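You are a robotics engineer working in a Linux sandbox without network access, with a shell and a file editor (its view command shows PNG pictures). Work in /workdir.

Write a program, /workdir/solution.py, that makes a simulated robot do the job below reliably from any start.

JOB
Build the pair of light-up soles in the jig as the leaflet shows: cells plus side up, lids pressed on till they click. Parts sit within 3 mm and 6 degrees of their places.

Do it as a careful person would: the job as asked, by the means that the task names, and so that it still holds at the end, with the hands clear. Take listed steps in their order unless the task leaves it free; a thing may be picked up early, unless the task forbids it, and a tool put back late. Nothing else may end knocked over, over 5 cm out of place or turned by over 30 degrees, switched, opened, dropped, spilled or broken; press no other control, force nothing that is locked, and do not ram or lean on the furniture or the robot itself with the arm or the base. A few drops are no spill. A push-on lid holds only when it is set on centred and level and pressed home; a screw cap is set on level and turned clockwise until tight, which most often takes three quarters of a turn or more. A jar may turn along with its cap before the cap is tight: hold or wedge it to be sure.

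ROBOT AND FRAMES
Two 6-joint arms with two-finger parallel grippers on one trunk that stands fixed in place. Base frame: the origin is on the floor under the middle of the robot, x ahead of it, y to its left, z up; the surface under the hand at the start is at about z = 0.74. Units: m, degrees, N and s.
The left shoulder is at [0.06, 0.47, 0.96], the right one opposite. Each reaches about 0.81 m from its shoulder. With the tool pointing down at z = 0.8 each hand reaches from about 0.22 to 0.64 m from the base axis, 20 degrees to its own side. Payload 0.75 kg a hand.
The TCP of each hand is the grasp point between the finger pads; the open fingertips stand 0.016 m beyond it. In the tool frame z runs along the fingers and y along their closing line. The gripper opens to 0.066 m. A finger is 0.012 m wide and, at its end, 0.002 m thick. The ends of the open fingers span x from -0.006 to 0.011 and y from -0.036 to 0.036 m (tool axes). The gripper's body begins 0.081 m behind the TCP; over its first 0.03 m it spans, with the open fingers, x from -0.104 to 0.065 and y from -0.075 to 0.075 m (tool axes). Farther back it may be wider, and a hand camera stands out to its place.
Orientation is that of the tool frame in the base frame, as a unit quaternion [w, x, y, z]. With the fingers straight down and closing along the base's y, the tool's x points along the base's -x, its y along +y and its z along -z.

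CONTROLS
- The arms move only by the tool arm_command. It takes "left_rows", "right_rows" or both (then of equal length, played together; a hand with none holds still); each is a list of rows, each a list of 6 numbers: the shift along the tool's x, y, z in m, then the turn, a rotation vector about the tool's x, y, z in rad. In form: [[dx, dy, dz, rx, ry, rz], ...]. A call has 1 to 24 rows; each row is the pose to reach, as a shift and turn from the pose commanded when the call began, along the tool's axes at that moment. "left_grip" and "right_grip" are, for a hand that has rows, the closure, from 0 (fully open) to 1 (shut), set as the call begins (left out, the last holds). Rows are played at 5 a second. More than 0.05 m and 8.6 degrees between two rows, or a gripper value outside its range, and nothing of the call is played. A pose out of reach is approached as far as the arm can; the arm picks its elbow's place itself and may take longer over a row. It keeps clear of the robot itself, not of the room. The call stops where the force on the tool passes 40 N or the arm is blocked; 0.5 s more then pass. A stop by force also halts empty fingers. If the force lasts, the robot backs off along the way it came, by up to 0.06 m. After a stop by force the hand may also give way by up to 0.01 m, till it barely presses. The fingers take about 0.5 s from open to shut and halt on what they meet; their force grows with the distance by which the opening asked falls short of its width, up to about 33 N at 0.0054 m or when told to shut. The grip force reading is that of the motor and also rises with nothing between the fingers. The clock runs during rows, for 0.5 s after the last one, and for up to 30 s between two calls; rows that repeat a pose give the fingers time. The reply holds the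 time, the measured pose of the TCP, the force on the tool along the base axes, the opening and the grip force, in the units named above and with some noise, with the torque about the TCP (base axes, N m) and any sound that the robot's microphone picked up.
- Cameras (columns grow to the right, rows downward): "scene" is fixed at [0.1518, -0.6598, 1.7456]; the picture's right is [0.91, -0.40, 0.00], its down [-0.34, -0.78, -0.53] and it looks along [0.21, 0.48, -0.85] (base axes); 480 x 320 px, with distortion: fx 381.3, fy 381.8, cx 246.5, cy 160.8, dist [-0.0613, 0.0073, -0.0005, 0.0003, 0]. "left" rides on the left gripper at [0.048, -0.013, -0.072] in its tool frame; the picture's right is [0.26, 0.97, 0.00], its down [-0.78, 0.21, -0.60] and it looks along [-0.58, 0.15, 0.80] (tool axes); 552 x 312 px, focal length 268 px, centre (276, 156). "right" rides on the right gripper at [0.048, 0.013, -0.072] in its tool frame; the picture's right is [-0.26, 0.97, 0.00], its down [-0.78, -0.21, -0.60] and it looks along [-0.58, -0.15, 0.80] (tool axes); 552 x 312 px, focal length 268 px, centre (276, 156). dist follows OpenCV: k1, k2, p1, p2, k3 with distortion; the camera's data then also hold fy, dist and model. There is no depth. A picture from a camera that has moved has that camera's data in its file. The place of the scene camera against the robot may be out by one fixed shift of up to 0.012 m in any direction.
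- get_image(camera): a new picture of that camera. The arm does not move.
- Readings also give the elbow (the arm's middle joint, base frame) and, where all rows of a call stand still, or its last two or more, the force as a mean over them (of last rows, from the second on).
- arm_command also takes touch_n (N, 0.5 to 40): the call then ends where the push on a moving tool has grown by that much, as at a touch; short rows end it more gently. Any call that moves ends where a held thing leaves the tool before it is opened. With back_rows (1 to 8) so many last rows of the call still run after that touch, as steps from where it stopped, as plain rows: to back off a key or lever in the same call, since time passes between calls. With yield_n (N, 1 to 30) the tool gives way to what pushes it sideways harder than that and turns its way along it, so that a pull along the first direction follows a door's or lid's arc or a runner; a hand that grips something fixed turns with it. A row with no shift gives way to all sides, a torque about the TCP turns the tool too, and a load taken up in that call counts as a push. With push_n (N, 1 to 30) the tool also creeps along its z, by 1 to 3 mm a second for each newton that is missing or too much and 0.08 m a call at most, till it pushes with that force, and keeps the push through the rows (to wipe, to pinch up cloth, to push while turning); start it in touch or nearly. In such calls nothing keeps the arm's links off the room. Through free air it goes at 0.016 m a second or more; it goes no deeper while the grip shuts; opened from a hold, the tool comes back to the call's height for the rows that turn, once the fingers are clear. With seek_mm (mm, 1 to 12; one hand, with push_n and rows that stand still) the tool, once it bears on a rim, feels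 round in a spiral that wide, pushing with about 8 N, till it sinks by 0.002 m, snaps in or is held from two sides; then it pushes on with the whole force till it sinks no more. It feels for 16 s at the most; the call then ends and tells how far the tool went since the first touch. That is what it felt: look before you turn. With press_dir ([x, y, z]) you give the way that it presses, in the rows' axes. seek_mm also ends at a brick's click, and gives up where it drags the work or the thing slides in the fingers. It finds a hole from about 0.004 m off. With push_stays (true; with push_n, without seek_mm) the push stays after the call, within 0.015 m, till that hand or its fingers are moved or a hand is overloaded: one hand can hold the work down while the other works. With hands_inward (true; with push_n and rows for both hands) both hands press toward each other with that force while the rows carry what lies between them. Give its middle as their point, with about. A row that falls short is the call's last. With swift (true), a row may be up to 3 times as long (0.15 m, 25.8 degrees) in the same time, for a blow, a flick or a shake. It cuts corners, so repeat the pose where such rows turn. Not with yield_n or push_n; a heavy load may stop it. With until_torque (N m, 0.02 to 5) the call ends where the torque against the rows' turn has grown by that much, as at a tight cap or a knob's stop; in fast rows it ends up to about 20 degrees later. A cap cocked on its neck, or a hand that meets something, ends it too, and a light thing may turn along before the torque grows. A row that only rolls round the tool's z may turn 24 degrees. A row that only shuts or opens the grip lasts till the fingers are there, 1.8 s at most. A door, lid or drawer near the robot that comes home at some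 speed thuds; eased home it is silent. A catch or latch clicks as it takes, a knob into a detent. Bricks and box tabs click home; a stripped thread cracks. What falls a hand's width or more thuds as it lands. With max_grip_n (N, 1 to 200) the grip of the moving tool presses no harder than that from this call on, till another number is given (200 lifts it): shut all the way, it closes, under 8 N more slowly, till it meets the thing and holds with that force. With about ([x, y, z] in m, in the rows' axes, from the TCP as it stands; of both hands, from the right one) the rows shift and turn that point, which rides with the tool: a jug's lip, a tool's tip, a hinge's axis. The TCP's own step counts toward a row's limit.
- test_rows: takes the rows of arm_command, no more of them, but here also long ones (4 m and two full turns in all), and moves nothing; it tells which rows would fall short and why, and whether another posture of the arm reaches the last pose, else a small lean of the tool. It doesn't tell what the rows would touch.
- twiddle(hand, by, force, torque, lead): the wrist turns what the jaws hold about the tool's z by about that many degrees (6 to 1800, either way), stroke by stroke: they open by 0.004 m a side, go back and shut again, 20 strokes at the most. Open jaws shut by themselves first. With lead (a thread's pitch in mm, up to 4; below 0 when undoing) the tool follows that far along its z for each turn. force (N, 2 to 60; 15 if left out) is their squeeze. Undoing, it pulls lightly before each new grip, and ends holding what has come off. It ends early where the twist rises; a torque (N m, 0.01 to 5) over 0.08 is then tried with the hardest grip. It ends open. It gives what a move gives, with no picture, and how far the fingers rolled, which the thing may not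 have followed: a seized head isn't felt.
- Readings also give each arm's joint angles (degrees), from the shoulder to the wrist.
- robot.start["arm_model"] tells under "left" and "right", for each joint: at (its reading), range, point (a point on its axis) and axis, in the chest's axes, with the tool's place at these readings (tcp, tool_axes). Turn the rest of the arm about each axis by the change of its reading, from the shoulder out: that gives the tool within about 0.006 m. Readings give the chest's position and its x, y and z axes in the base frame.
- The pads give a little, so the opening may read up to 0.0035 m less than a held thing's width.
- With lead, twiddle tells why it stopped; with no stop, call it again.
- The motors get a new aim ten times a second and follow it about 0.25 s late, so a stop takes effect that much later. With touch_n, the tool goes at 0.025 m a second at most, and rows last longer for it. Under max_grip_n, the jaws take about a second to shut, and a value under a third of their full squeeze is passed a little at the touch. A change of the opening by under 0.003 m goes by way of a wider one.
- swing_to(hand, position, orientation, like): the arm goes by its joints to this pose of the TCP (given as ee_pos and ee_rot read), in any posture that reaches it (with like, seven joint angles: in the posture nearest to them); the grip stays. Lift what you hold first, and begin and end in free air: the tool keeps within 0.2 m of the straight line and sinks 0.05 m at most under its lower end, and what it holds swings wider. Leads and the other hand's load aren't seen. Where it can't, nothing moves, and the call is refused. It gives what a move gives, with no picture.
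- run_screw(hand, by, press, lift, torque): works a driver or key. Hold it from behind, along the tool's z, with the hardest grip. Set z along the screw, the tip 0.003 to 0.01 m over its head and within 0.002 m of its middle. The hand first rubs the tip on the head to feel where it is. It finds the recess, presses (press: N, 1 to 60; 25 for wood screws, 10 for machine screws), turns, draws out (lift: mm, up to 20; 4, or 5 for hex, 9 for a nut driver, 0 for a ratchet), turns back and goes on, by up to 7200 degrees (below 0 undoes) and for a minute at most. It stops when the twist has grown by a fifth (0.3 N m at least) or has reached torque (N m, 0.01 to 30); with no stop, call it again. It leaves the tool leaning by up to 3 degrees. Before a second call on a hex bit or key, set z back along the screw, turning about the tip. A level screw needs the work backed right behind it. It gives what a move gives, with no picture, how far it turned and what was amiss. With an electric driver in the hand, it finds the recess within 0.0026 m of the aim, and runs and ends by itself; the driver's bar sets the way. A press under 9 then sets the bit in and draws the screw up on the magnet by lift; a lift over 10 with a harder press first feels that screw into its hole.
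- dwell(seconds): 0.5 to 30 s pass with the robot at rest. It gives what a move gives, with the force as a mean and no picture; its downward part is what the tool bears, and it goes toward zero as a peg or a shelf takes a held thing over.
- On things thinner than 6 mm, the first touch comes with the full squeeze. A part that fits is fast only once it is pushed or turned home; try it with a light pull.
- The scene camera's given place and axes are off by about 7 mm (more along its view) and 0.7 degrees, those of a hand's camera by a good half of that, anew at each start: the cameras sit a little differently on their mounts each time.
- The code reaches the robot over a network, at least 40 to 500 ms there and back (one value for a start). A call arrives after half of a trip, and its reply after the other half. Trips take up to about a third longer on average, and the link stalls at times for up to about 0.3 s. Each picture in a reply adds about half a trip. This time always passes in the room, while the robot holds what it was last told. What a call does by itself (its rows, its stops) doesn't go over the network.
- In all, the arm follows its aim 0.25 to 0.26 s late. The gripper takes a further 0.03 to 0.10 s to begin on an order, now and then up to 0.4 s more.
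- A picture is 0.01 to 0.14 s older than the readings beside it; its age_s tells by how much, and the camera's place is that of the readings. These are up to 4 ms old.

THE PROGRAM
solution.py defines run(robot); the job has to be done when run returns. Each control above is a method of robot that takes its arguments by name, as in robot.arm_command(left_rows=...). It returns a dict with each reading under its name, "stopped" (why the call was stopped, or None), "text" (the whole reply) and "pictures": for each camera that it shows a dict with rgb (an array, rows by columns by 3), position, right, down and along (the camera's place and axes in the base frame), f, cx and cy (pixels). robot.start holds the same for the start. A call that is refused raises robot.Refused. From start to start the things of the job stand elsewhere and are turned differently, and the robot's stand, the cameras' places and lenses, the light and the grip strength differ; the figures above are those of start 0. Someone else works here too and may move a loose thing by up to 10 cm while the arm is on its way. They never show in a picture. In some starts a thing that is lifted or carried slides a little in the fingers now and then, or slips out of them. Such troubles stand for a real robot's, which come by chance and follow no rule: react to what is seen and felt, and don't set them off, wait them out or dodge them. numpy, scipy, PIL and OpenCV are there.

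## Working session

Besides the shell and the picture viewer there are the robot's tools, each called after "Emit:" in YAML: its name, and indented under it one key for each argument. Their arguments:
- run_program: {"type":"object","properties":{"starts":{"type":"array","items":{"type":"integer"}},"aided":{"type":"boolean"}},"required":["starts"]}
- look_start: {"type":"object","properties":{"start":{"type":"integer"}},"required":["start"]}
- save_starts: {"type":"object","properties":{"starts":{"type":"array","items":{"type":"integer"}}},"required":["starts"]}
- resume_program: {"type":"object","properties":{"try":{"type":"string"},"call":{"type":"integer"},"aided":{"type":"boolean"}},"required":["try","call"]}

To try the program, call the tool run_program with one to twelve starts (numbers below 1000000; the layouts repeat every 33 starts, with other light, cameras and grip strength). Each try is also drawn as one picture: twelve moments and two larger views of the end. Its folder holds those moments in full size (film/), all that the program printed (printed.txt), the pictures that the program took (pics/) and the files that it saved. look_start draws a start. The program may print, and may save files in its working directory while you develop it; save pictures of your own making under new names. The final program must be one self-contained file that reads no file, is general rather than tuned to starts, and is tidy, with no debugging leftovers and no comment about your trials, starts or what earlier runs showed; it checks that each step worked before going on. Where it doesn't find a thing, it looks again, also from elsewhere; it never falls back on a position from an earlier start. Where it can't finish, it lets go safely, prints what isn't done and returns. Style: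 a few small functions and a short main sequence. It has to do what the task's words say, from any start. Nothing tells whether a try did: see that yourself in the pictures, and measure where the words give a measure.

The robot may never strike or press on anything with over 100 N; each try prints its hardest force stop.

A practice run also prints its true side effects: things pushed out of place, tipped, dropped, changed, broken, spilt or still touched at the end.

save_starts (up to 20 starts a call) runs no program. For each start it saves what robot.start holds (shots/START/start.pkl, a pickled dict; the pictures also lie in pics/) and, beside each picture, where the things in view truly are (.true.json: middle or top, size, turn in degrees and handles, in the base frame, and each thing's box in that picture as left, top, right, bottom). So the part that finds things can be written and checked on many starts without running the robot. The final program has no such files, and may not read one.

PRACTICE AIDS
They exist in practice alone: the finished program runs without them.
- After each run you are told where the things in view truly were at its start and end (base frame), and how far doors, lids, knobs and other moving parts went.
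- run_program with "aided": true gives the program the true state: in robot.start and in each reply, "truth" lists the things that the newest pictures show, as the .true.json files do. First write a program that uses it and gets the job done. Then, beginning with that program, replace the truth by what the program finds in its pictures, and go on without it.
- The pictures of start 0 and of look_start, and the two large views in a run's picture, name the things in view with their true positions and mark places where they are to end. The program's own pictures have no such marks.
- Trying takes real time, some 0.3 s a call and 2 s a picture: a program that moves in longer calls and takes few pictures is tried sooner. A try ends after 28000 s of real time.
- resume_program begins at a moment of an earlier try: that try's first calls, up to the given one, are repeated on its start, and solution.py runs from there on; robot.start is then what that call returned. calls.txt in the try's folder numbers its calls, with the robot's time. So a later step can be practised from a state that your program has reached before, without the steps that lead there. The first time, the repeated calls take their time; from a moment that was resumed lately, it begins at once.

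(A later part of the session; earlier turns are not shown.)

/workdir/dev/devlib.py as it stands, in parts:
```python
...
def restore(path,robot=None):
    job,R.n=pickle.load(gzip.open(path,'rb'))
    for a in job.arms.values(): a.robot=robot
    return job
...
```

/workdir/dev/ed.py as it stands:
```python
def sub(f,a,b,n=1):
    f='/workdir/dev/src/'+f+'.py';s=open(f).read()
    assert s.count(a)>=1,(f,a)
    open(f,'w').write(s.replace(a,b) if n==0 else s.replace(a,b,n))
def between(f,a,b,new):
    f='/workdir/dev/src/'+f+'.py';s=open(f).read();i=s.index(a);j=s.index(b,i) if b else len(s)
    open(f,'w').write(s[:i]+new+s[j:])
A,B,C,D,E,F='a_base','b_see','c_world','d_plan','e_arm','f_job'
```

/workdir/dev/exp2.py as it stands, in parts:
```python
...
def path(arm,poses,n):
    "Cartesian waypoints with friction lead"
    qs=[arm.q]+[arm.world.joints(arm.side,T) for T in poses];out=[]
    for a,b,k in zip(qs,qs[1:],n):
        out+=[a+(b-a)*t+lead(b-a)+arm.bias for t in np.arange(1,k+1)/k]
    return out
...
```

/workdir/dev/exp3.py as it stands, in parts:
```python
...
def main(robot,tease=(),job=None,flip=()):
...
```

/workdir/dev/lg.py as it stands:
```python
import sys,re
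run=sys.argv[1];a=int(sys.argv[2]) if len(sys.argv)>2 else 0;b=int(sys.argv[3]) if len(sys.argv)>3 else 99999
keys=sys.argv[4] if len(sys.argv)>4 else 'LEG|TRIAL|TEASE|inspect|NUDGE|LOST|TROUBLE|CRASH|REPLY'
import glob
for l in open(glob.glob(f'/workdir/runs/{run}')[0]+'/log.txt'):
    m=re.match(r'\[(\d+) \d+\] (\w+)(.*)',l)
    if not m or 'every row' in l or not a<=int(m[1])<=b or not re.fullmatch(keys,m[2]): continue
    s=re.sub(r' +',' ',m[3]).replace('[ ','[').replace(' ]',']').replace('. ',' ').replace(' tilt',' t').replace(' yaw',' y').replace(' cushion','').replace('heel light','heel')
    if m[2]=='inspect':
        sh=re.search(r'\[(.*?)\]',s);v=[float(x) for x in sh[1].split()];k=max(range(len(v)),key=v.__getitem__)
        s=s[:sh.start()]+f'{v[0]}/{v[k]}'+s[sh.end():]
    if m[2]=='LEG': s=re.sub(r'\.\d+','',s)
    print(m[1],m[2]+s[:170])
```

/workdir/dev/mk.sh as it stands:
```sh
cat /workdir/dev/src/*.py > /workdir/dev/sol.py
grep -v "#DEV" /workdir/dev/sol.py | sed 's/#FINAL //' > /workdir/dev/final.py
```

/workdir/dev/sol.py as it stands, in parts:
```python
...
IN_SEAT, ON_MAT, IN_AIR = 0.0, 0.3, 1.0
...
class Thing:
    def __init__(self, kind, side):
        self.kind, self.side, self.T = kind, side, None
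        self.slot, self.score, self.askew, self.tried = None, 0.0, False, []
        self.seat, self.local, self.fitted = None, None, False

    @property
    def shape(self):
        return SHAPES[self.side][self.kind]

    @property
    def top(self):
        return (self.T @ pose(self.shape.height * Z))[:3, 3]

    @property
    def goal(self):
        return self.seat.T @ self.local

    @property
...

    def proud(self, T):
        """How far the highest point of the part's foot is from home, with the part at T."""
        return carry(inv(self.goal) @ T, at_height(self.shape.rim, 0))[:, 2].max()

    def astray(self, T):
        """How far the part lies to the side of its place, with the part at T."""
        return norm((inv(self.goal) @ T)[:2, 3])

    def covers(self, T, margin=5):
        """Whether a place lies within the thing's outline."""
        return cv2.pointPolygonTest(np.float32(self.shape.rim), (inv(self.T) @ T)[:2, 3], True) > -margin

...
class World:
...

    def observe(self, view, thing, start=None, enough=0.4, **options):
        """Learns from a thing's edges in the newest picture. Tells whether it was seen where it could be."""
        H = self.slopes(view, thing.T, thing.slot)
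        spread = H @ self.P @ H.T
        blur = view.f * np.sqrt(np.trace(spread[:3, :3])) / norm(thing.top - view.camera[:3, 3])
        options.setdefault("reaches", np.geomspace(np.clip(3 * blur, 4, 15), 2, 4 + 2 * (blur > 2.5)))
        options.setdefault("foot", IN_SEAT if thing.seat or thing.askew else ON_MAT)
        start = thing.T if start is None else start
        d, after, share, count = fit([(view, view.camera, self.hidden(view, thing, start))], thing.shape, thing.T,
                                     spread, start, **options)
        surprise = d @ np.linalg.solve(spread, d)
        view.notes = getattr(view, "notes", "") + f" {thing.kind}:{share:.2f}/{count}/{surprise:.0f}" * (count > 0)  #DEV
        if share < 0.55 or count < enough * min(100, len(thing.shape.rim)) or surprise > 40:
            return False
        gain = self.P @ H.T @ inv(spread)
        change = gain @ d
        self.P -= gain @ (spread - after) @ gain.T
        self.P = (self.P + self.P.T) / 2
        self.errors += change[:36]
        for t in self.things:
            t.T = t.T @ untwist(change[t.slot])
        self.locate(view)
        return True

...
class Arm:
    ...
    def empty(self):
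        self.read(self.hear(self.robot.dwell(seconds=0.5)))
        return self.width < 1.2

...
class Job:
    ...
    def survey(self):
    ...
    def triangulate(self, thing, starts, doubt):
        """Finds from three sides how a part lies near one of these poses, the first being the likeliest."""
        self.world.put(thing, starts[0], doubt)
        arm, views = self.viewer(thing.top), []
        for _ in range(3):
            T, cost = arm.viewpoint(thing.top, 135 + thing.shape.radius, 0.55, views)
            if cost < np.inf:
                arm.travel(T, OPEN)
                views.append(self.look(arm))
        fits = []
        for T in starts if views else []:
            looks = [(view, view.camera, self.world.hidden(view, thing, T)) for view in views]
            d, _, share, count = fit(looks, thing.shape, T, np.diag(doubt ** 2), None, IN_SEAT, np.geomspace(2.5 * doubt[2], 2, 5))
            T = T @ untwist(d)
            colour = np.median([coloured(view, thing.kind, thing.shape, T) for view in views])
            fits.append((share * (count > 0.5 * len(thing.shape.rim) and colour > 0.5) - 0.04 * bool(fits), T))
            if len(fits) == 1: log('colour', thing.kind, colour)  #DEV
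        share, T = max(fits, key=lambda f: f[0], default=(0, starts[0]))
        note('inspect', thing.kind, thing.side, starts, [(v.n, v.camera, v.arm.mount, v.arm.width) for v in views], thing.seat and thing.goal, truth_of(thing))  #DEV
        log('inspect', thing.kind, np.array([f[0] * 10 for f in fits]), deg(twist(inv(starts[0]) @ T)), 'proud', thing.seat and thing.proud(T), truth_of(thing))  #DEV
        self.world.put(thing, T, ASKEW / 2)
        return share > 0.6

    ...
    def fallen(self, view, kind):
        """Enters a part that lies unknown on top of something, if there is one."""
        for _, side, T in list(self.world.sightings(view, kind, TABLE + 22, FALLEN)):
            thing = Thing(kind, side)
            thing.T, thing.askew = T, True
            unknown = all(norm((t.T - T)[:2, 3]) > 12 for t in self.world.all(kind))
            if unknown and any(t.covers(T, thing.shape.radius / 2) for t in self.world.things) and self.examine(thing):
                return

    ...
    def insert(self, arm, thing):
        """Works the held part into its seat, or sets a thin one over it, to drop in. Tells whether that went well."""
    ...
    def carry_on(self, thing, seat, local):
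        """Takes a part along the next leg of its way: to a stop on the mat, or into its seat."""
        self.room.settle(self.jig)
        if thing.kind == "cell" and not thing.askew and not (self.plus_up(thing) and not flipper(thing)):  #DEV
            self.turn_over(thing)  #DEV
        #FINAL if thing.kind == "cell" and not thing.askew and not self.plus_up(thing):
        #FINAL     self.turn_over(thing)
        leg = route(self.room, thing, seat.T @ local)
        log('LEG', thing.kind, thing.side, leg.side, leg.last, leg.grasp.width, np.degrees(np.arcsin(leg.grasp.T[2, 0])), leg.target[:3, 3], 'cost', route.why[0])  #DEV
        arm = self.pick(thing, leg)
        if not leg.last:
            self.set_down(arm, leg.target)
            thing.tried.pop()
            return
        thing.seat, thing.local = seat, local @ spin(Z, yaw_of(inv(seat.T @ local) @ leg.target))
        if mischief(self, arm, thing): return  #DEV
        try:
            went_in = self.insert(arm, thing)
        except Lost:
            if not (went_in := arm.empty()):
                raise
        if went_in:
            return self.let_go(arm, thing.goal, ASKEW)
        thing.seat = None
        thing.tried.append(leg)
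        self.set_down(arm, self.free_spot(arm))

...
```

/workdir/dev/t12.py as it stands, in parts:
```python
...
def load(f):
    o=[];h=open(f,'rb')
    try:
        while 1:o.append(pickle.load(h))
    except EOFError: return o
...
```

```bash
cd /workdir; cat dev/ov.py; ls runs/fake20/ov | sed 's/.jpg//' | sort -n | awk '$1>1752 && $1<1840' | tr '\n' ' '; grep -E "shank" runs/fake20/log.txt | grep -E "LEG|DROP|LOST|inspect" | tail -6 | cut -c1-200
```

```text
import sys,cv2,numpy as np,glob,os
# ov.py RUN cols scale n1 n2 ... (or a-b)
d=glob.glob(f'/workdir/runs/{sys.argv[1]}')[0];cols=int(sys.argv[2]);sc=float(sys.argv[3]);have=sorted(int(os.path.basename(f)[:-4]) for f in glob.glob(d+'/ov/*.jpg'));N=[]
for a in sys.argv[4:]:
    lo,hi=(a.split('-')*2)[:2];N+=[n for n in have if int(lo)<=n<=int(hi)]
L=[cv2.resize(cv2.imread(f'{d}/ov/{n}.jpg'),None,fx=sc,fy=sc,interpolation=cv2.INTER_AREA) for n in N];print(N)
while len(L)%cols:L.append(L[0]*0)
cv2.imwrite('/workdir/v/a.png',np.vstack([np.hstack(L[i:i+cols]) for i in range(0,len(L),cols)]))
1753 1755 1757 1760 1762 1764 1766 1768 1770 1772 1774 1776 1778 1780 1784 1786 1791 1796 1798 1802 1804 1806 1809 1813 1817 1822 1825 1828 1830 1833 1836 1838 [1107 1482] LOST shank <445 189 z13-18 yaw-56 tilt0>
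[1118 1496] inspect shank [9.6 9.2 9.2 9.1 8.1 6.9 7.7 4.3 4.9 7.4 8. ] [ 2.2  1.6 -6.7  3.3  2.1  1.4] proud None <445 189 z13-18 yaw-56 tilt0>
[1118 1496] LEG shank 1 1 False 16.01 24.00 [380. 235. 740.] cost 5.30
[1135 1514] LEG shank 1 1 True 39.80 -12.00 [421.  126.6 764.2] cost 3.01
[1149 1531] FAKE DROP shank [421.8 126.9 764.2]
[1162 1549] inspect shank [9.7 9.2 9.3 1.2 1.  8.7 9.3 9.3 9.3 7.8 9.3 9.3 9.3] [-0.   0.1  0.1 -0.1  0.7 -0.1] proud 0.17 <422 127 z24-30 yaw90 tilt0>
```

```bash
cd /workdir; python3 dev/ov.py fake20 3 0.45 1755-1774; sed -n '/^\[1162/,/^\[1290/p' runs/fake20/log.txt | grep -vE "travel|pic|glide" | cut -c1-200 | head
```

```text
[1755, 1757, 1760, 1762, 1764, 1766, 1768, 1770, 1772, 1774]
[1162 1549] colour shank 1.00
[1162 1549] inspect shank [9.7 9.2 9.3 1.2 1.  8.7 9.3 9.3 9.3 7.8 9.3 9.3 9.3] [-0.   0.1  0.1 -0.1  0.7 -0.1] proud 0.17 <422 127 z24-30 yaw90 tilt0>
[1249 1689] LEG heel light 1 1 True 30.90 -0.00 [375.  126.6 752. ] cost 0.99
[1255 1696] miss [-0.1 -0.4  0.1] -0.10
[1257 1697] width 30.31 30.90 <346 555 z0-17 yaw-59 tilt0>
[1259 1698] follow 1 [98. 86. 80.] [ 0.  -0.   0.   0.   0.1  0. ]
[1261 1704] FAKE DROP heel light [396.8 161.6 770. ]
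[1262 1705] REPLY left ['the held thing left the tool']
[1272 1717] colour heel light 0.09
[1272 1717] inspect heel light [ 0.  -0.4 -0.4 -0.4 -0.4 -0.4 -0.4 -0.4 -0.4 -0.4 -0.4 -0.4 -0.4 -0.4 -0.4 -0.4 -0.4 -0.4 -0.4 -0.4 -0.4] [-0.3 -0.   0.1  0.  -0.9 -0. ] proud 0.36 <397 162 z30-47 yaw
```

View /workdir/v/a.png

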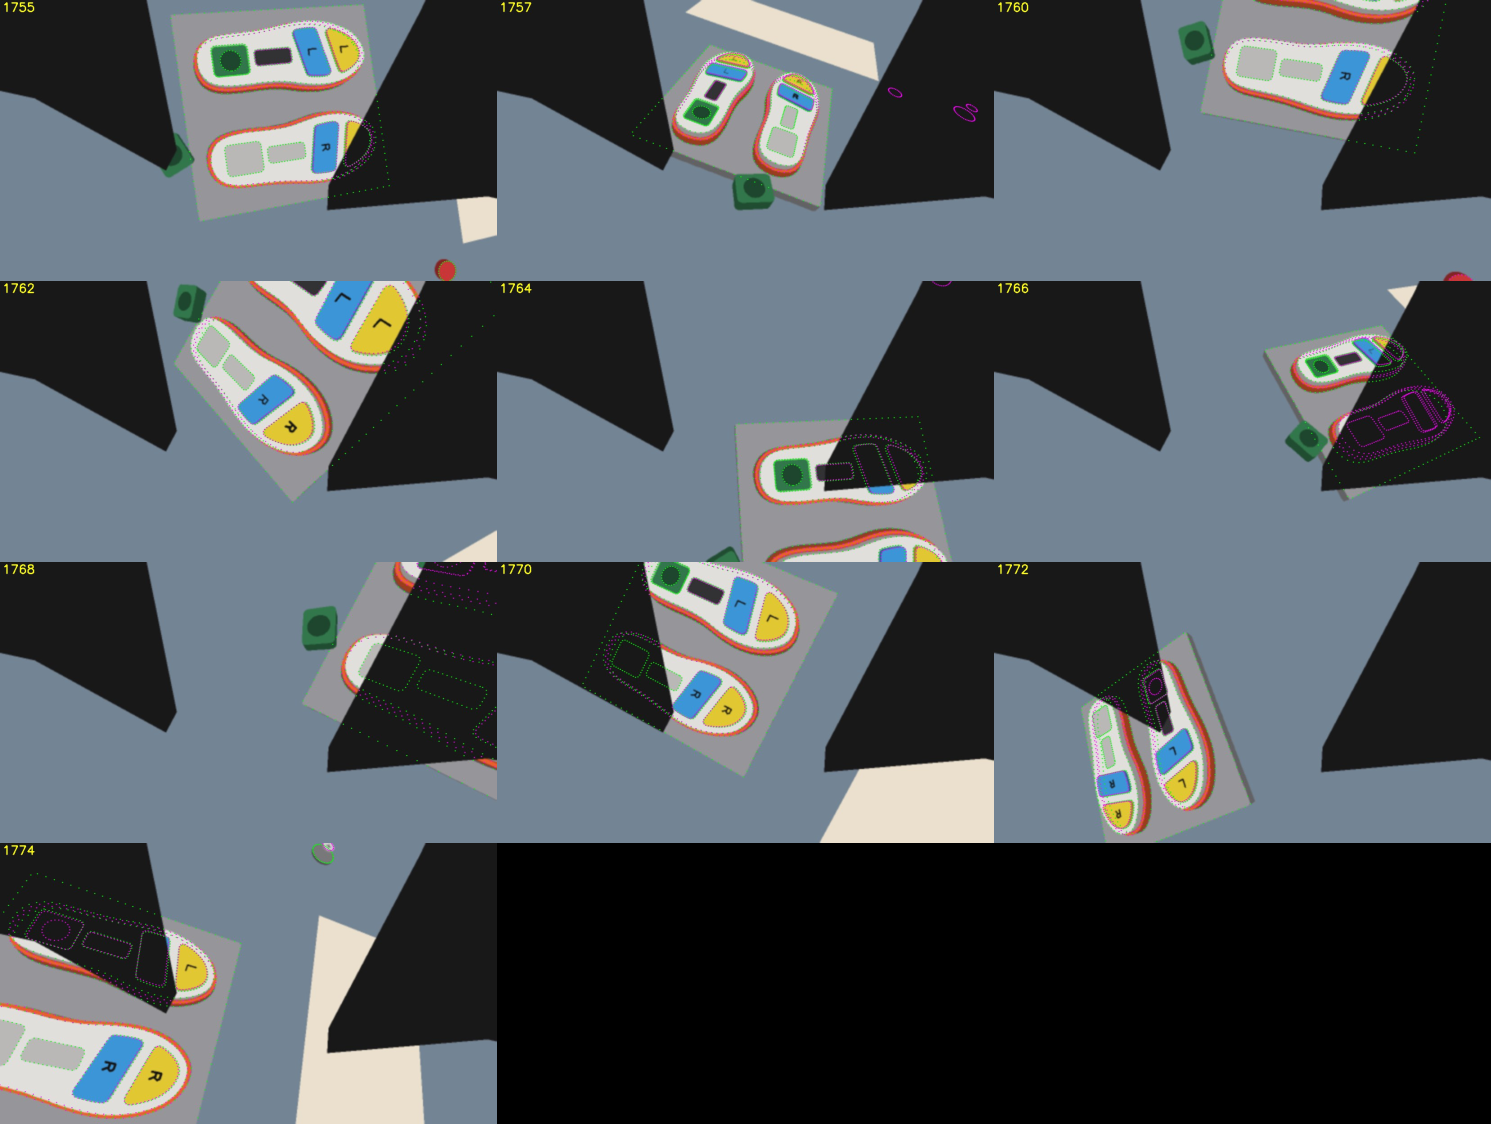

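```bash
cd /workdir; grep -E "shank" runs/fake20/log.txt | grep -E "LEG|DROP|LOST|inspect" | head -12 | cut -c1-60,120-220; grep SURVEY runs/fake20/log.txt;  grep -E "DROP shank" runs/fake20/log.txt
```

```text
[877 1193] LEG shank 1 1 True 39.80 -0.00 [420.9 126.6 764.2
[890 1211] FAKE DROP shank [520.7 273.6 740. ]
[902 1225] inspect shank [ 0.  -0.4 -0.4 -0.4 -0.4 -0.4 -0.40.1] proud 0.69 <521 274 z0-6 yaw168 tilt0>
[902 1225] LOST shank <521 274 z0-6 yaw168 tilt0>
[915 1243] inspect shank [9.5 9.1 9.1 6.2 8.7 7.9 8.7 9.  7.274 z0-6 yaw168 tilt0>
[915 1243] LEG shank 1 1 True 16.01 -0.00 [420.9 126.6 764.2
[927 1257] FAKE DROP shank [457.7 173.8 773.2]
[938 1271] inspect shank [ 0.  -0.4 -0.4 -0.4 -0.4 -0.4 -0.40.1] proud 0.55 <458 174 z33-39 yaw-8 tilt0>
[938 1271] LOST shank <458 174 z33-39 yaw-8 tilt0>
[947 1283] inspect shank [9.8 9.4 9.4 9.3 8.9 7.9 9.2 9.2 6.174 z33-39 yaw-8 tilt0>
[947 1283] LEG shank 1 1 False 39.80 6.00 [420. 235. 740.] c
[957 1295] LOST shank <458 174 z33-39 yaw-8 tilt0>
[42 55] SURVEY 122222122
[140 228] SURVEY 122222122
[890 1211] FAKE DROP shank [520.7 273.6 740. ]
[927 1257] FAKE DROP shank [457.7 173.8 773.2]
[1024 1380] FAKE DROP shank [445.5 188.8 752.8]
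[1149 1531] FAKE DROP shank [421.8 126.9 764.2]
```

```bash
cd /workdir; python3 dev/lg.py fake20 950 1140 'LEG|LOST|inspect|FAKE|width' | cut -c1-150; python3 - <<'E'
import pickle
TR=pickle.load(open('/workdir/dev/truth.pkl','rb'))
print([o['centre'] for o in TR[20] if 'shank' in o['name']])
E
```

```text
956 width 39.21 39.80 <458 174 z33-39 y-8 t0>
957 LOST shank <458 174 z33-39 y-8 t0>
968 inspect shank 9.8/9.8 [-0.1 0.2 1.2 4.4 0.6 -0.1] proud None <458 174 z33-39 y-8 t0>
968 LEG shank 1 1 False 16 6 [420 235 740.] cost 2
978 width 15.77 16.01 <457 174 z33-39 y-8 t0>
979 LOST shank <457 174 z33-39 y-8 t0>
991 inspect shank 9.6/9.6 [0.2 0 1.2 -2 -5.1 0.6] proud None <457 174 z33-39 y-8 t0>
991 LEG shank 1 1 False 39 12 [420 235 740.] cost 3
1002 width 39.26 39.80 <457 174 z33-39 y-8 t0>
1003 LOST shank <457 174 z33-39 y-8 t0>
1014 inspect shank 9.0/9.3 [-0.3 -0 1.2 2 4.9 0.3] proud None <457 174 z33-39 y-8 t0>
1014 LEG shank 1 1 False 16 12 [420 235 740.] cost 3
1022 width 15.75 16.01 <457 174 z33-39 y-8 t0>
1024 FAKE DROP shank [445.5 188.8 752.8]
1025 LOST shank <446 189 z13-18 y-56 t0>
1037 inspect shank 9.5/9.5 [-0 -1.9 -7.1 -2.3 -4.9 0.4] proud None <446 189 z13-18 y-56 t0>
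1037 LEG shank 1 1 False 39 18 [420 235 740.] cost 4
1045 width 39.23 39.80 <446 189 z13-18 y-56 t0>
1046 LOST shank <446 189 z13-18 y-56 t0>
1057 inspect shank 9.2/9.2 [0 0.9 -5.6 3.3 -4.6 -0.1] proud None <446 189 z13-18 y-56 t0>
1057 LEG shank 1 1 False 16 -6 [420 235 740.] cost 4
1065 width 15.68 16.01 <446 189 z13-18 y-56 t0>
1066 LOST shank <446 189 z13-18 y-56 t0>
1077 inspect shank 9.5/9.5 [0.1 2 -7.1 2.4 3.8 0.3] proud None <446 189 z13-18 y-56 t0>
1077 LEG shank 1 1 False 16 -6 [420 235 740.] cost 4
1085 width 15.66 16.01 <445 189 z13-18 y-56 t0>
1086 LOST shank <445 189 z13-18 y-56 t0>
1097 inspect shank 9.6/9.6 [-0 2 -7.3 1.6 4.9 0.4] proud None <445 189 z13-18 y-56 t0>
1097 LEG shank 1 1 False 39 -12 [420 235 740.] cost 5
1106 width 39.20 39.80 <445 189 z13-18 y-56 t0>
1107 LOST shank <445 189 z13-18 y-56 t0>
1118 inspect shank 9.6/9.6 [2.2 1.6 -6.7 3.3 2.1 1.4] proud None <445 189 z13-18 y-56 t0>
1118 LEG shank 1 1 False 16 24 [380 235 740.] cost 5
1126 width 15.74 16.01 <445 188 z13-18 y-56 t0>
1135 LEG shank 1 1 True 39 -12 [421 126 764] cost 3
[[0.57, 0.485, 0.744]]
```

```bash
cd /workdir; cat > dev/e24.py <<'E'
import sys
sys.path.insert(0,'/workdir/dev')
from ed import *
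sub(C,'''    def proud(self, T):''','''    @property
    def foot(self):
        return IN_SEAT if self.seat or self.askew and not self.shape.dark else ON_MAT

    def proud(self, T):''')
sub(C,'options.setdefault("foot", IN_SEAT if thing.seat or thing.askew else ON_MAT)\n        ','')
sub(C,"spread, start, **options)","spread, start, thing.foot, reaches)")
sub(C,'options.setdefault("reaches", np.geomspace(np.clip(3 * blur, 4, 15), 2, 4 + 2 * (blur > 2.5)))','reaches = reaches or np.geomspace(np.clip(3 * blur, 4, 15), 2, 4 + 2 * (blur > 2.5))')
sub(C,"enough=0.4, **options):","enough=0.4, reaches=None):")
sub(F,"np.diag(doubt ** 2), None, IN_SEAT,","np.diag(doubt ** 2), None, thing.foot,")
sub(F,"t.covers(T, thing.shape.radius / 2)","t.covers(T, thing.shape.radius + 5)")
sub(F,"if not (went_in := arm.empty()):","if not (went_in := thing.astray(arm.T @ arm.hold) < 25 and arm.empty()):")
E
python3 dev/e24.py && sh dev/mk.sh && grep -n "observe(" dev/sol.py; (time timeout 500 python3 dev/fake.py 21 0.01) 2>&1 | tail -12; cat > solution.py <<'E'
import sys; sys.path.insert(0,'/workdir/dev')
from exp3 import *
def run(robot): main(robot)
E
```

```text
622:    def observe(self, view, thing, start=None, enough=0.4, reaches=None):
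687:            if not (near and side == thing.side and self.observe(view, thing, T, reaches=(3, 2))):
692:                self.observe(view, thing, T, reaches=(3, 2))
1275:                self.world.observe(view, thing, enough=0.18)
1304:            if not cell.seat and not self.world.observe(view, cell):
1358:            if self.world.observe(view, thing):
1374:            if thing.side != side or norm(change[:3]) > 15 or norm(change[3:]) > 0.3 or not self.world.observe(view, thing):
Not done: the left cell, as no cell is to be found.
Not done: the right cell, as no cell is to be found.
Not done: the left lid, as the cell must go in first.
Not done: the right lid, as the cell must go in first.
21 left: (['cell', 'lid', 'lid'], 0) 1098.100000000087 165.83780550956726

real	2m46.938s
user	2m55.338s
sys	0m1.098s
```

```bash
cd /workdir; grep SURVEY runs/fake21/log.txt; python3 dev/lg.py fake21 0 9140 'LEG|LOST|FAKE|PLUS' | cut -c1-150 | tail -12; python3 - <<'E'
import pickle
TR=pickle.load(open('/workdir/dev/truth.pkl','rb'))
print([o['centre'] for o in TR[21] if 'coin' in o['name']])
import glob,sys
sys.path.insert(0,'/workdir/dev')
from devlib import *
for d in sorted(glob.glob('/workdir/runs/022_start*')):
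    job=restore(d+'/survey.pkl.gz');print(d[-2:],[round(float(t.score),2) for t in job.world.things])
E
```

```text
[42 55] SURVEY 112222222
[142 229] SURVEY 112222222
423 LOST toe <357 8 z30-39 y-56 t0>
435 LEG toe -1 -1 False 49 6 [440 -190 740.] cost 2
453 LEG toe -1 -1 True 49 6 [501 -77 764] cost 0
479 LEG shank 1 1 True 39 -6 [420 27 764] cost 0
509 LEG shank -1 -1 True 16 -6 [420 -76 764] cost 0
538 LEG heel 1 1 True 36 6 [374 26 751] cost 1
568 LEG heel -1 -1 True 36 6 [374 -76 752.] cost 1
582 FAKE DROP heel [375.8 -76.8 752.]
595 PLUS 1.5064745 <532 -444 z16-19 y-66 t0>
595 LEG cell 1 -1 True 19 6 [374 26 760] cost 1
605 FAKE DROP cell [537 -433.1 740.]
606 LOST cell <537 -433 z0-3 y-59 t0>
[[0.532, -0.444, 0.758]]
t1 [0.99, 0.99, 1.92, 0.98, 1.94, 0.99, 0.98, 0.95, 0.93, 0.98, 1.94, 1.95, 0.94, 0.98, 0.99, 0.98, 0.96, 0.56, 0.0, 0.0]
11 [0.97, 0.56, 0.98, 1.9, 0.98, 1.92, 0.95, 0.97, 0.98, 0.93, 0.99, 1.96, 1.96, 0.99, 0.99, 0.97, 0.88, 0.93, 0.0, 0.0, 0.0]
12 [0.98, 0.99, 1.95, 0.97, 1.86, 0.98, 0.99, 0.9, 0.99, 0.99, 1.93, 1.95, 0.99, 0.98, 0.99, 0.99, 0.97, 0.0, 0.0]
15 [0.98, 0.99, 0.98, 1.93, 0.98, 0.98, 1.92, 1.9, 0.98, 0.98, 1.95, 0.99, 0.99, 0.99, 0.98, 0.98, 0.97, 0.0, 0.0]
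16 [0.97, 0.98, 1.93, 0.99, 1.97, 0.98, 0.94, 0.98, 0.98, 1.96, 0.99, 0.85, 0.99, 0.95, 1.94, 0.99, 0.96, 0.0, 0.0]
17 [0.98, 0.99, 0.99, 0.94, 0.96, 1.93, 0.9, 0.98, 0.98, 1.95, 0.9, 0.99, 0.98, 0.99, 0.98, 1.95, 1.92, 0.0, 0.0]
18 [0.98, 0.99, 0.98, 1.94, 1.93, 0.91, 1.93, 0.98, 0.95, 0.99, 1.95, 0.97, 0.99, 0.98, 0.96, 0.96, 0.95, 0.0, 0.0]
19 [0.98, 1.93, 1.93, 0.97, 0.98, 1.97, 0.93, 0.99, 0.98, 0.99, 0.99, 0.94, 0.98, 1.0, 0.97, 0.95, 1.89, 0.0, 0.0]
t3 [0.97, 1.9, 0.97, 0.99, 0.87, 0.97, 0.96, 0.99, 1.93, 0.99, 1.9, 0.96, 0.98, 1.92, 0.99, 0.98, 0.82, 0.0, 0.0]
t4 [0.98, 0.99, 1.9, 0.97, 0.99, 0.98, 0.97, 0.96, 1.91, 0.98, 1.94, 0.97, 1.95, 0.99, 0.98, 0.96, 0.98, 0.0, 0.0]
t8 [0.98, 1.96, 0.94, 0.99, 0.97, 0.97, 1.9, 0.95, 0.99, 0.98, 1.94, 0.97, 0.97, 1.95, 0.9, 0.98, 0.98, 0.55, 0.0, 0.0]
t9 [0.99, 1.93, 1.95, 0.98, 1.91, 0.98, 0.99, 0.99, 0.91, 0.91, 0.98, 1.96, 0.93, 0.97, 0.96, 0.99, 0.95, 0.0, 0.0]
```

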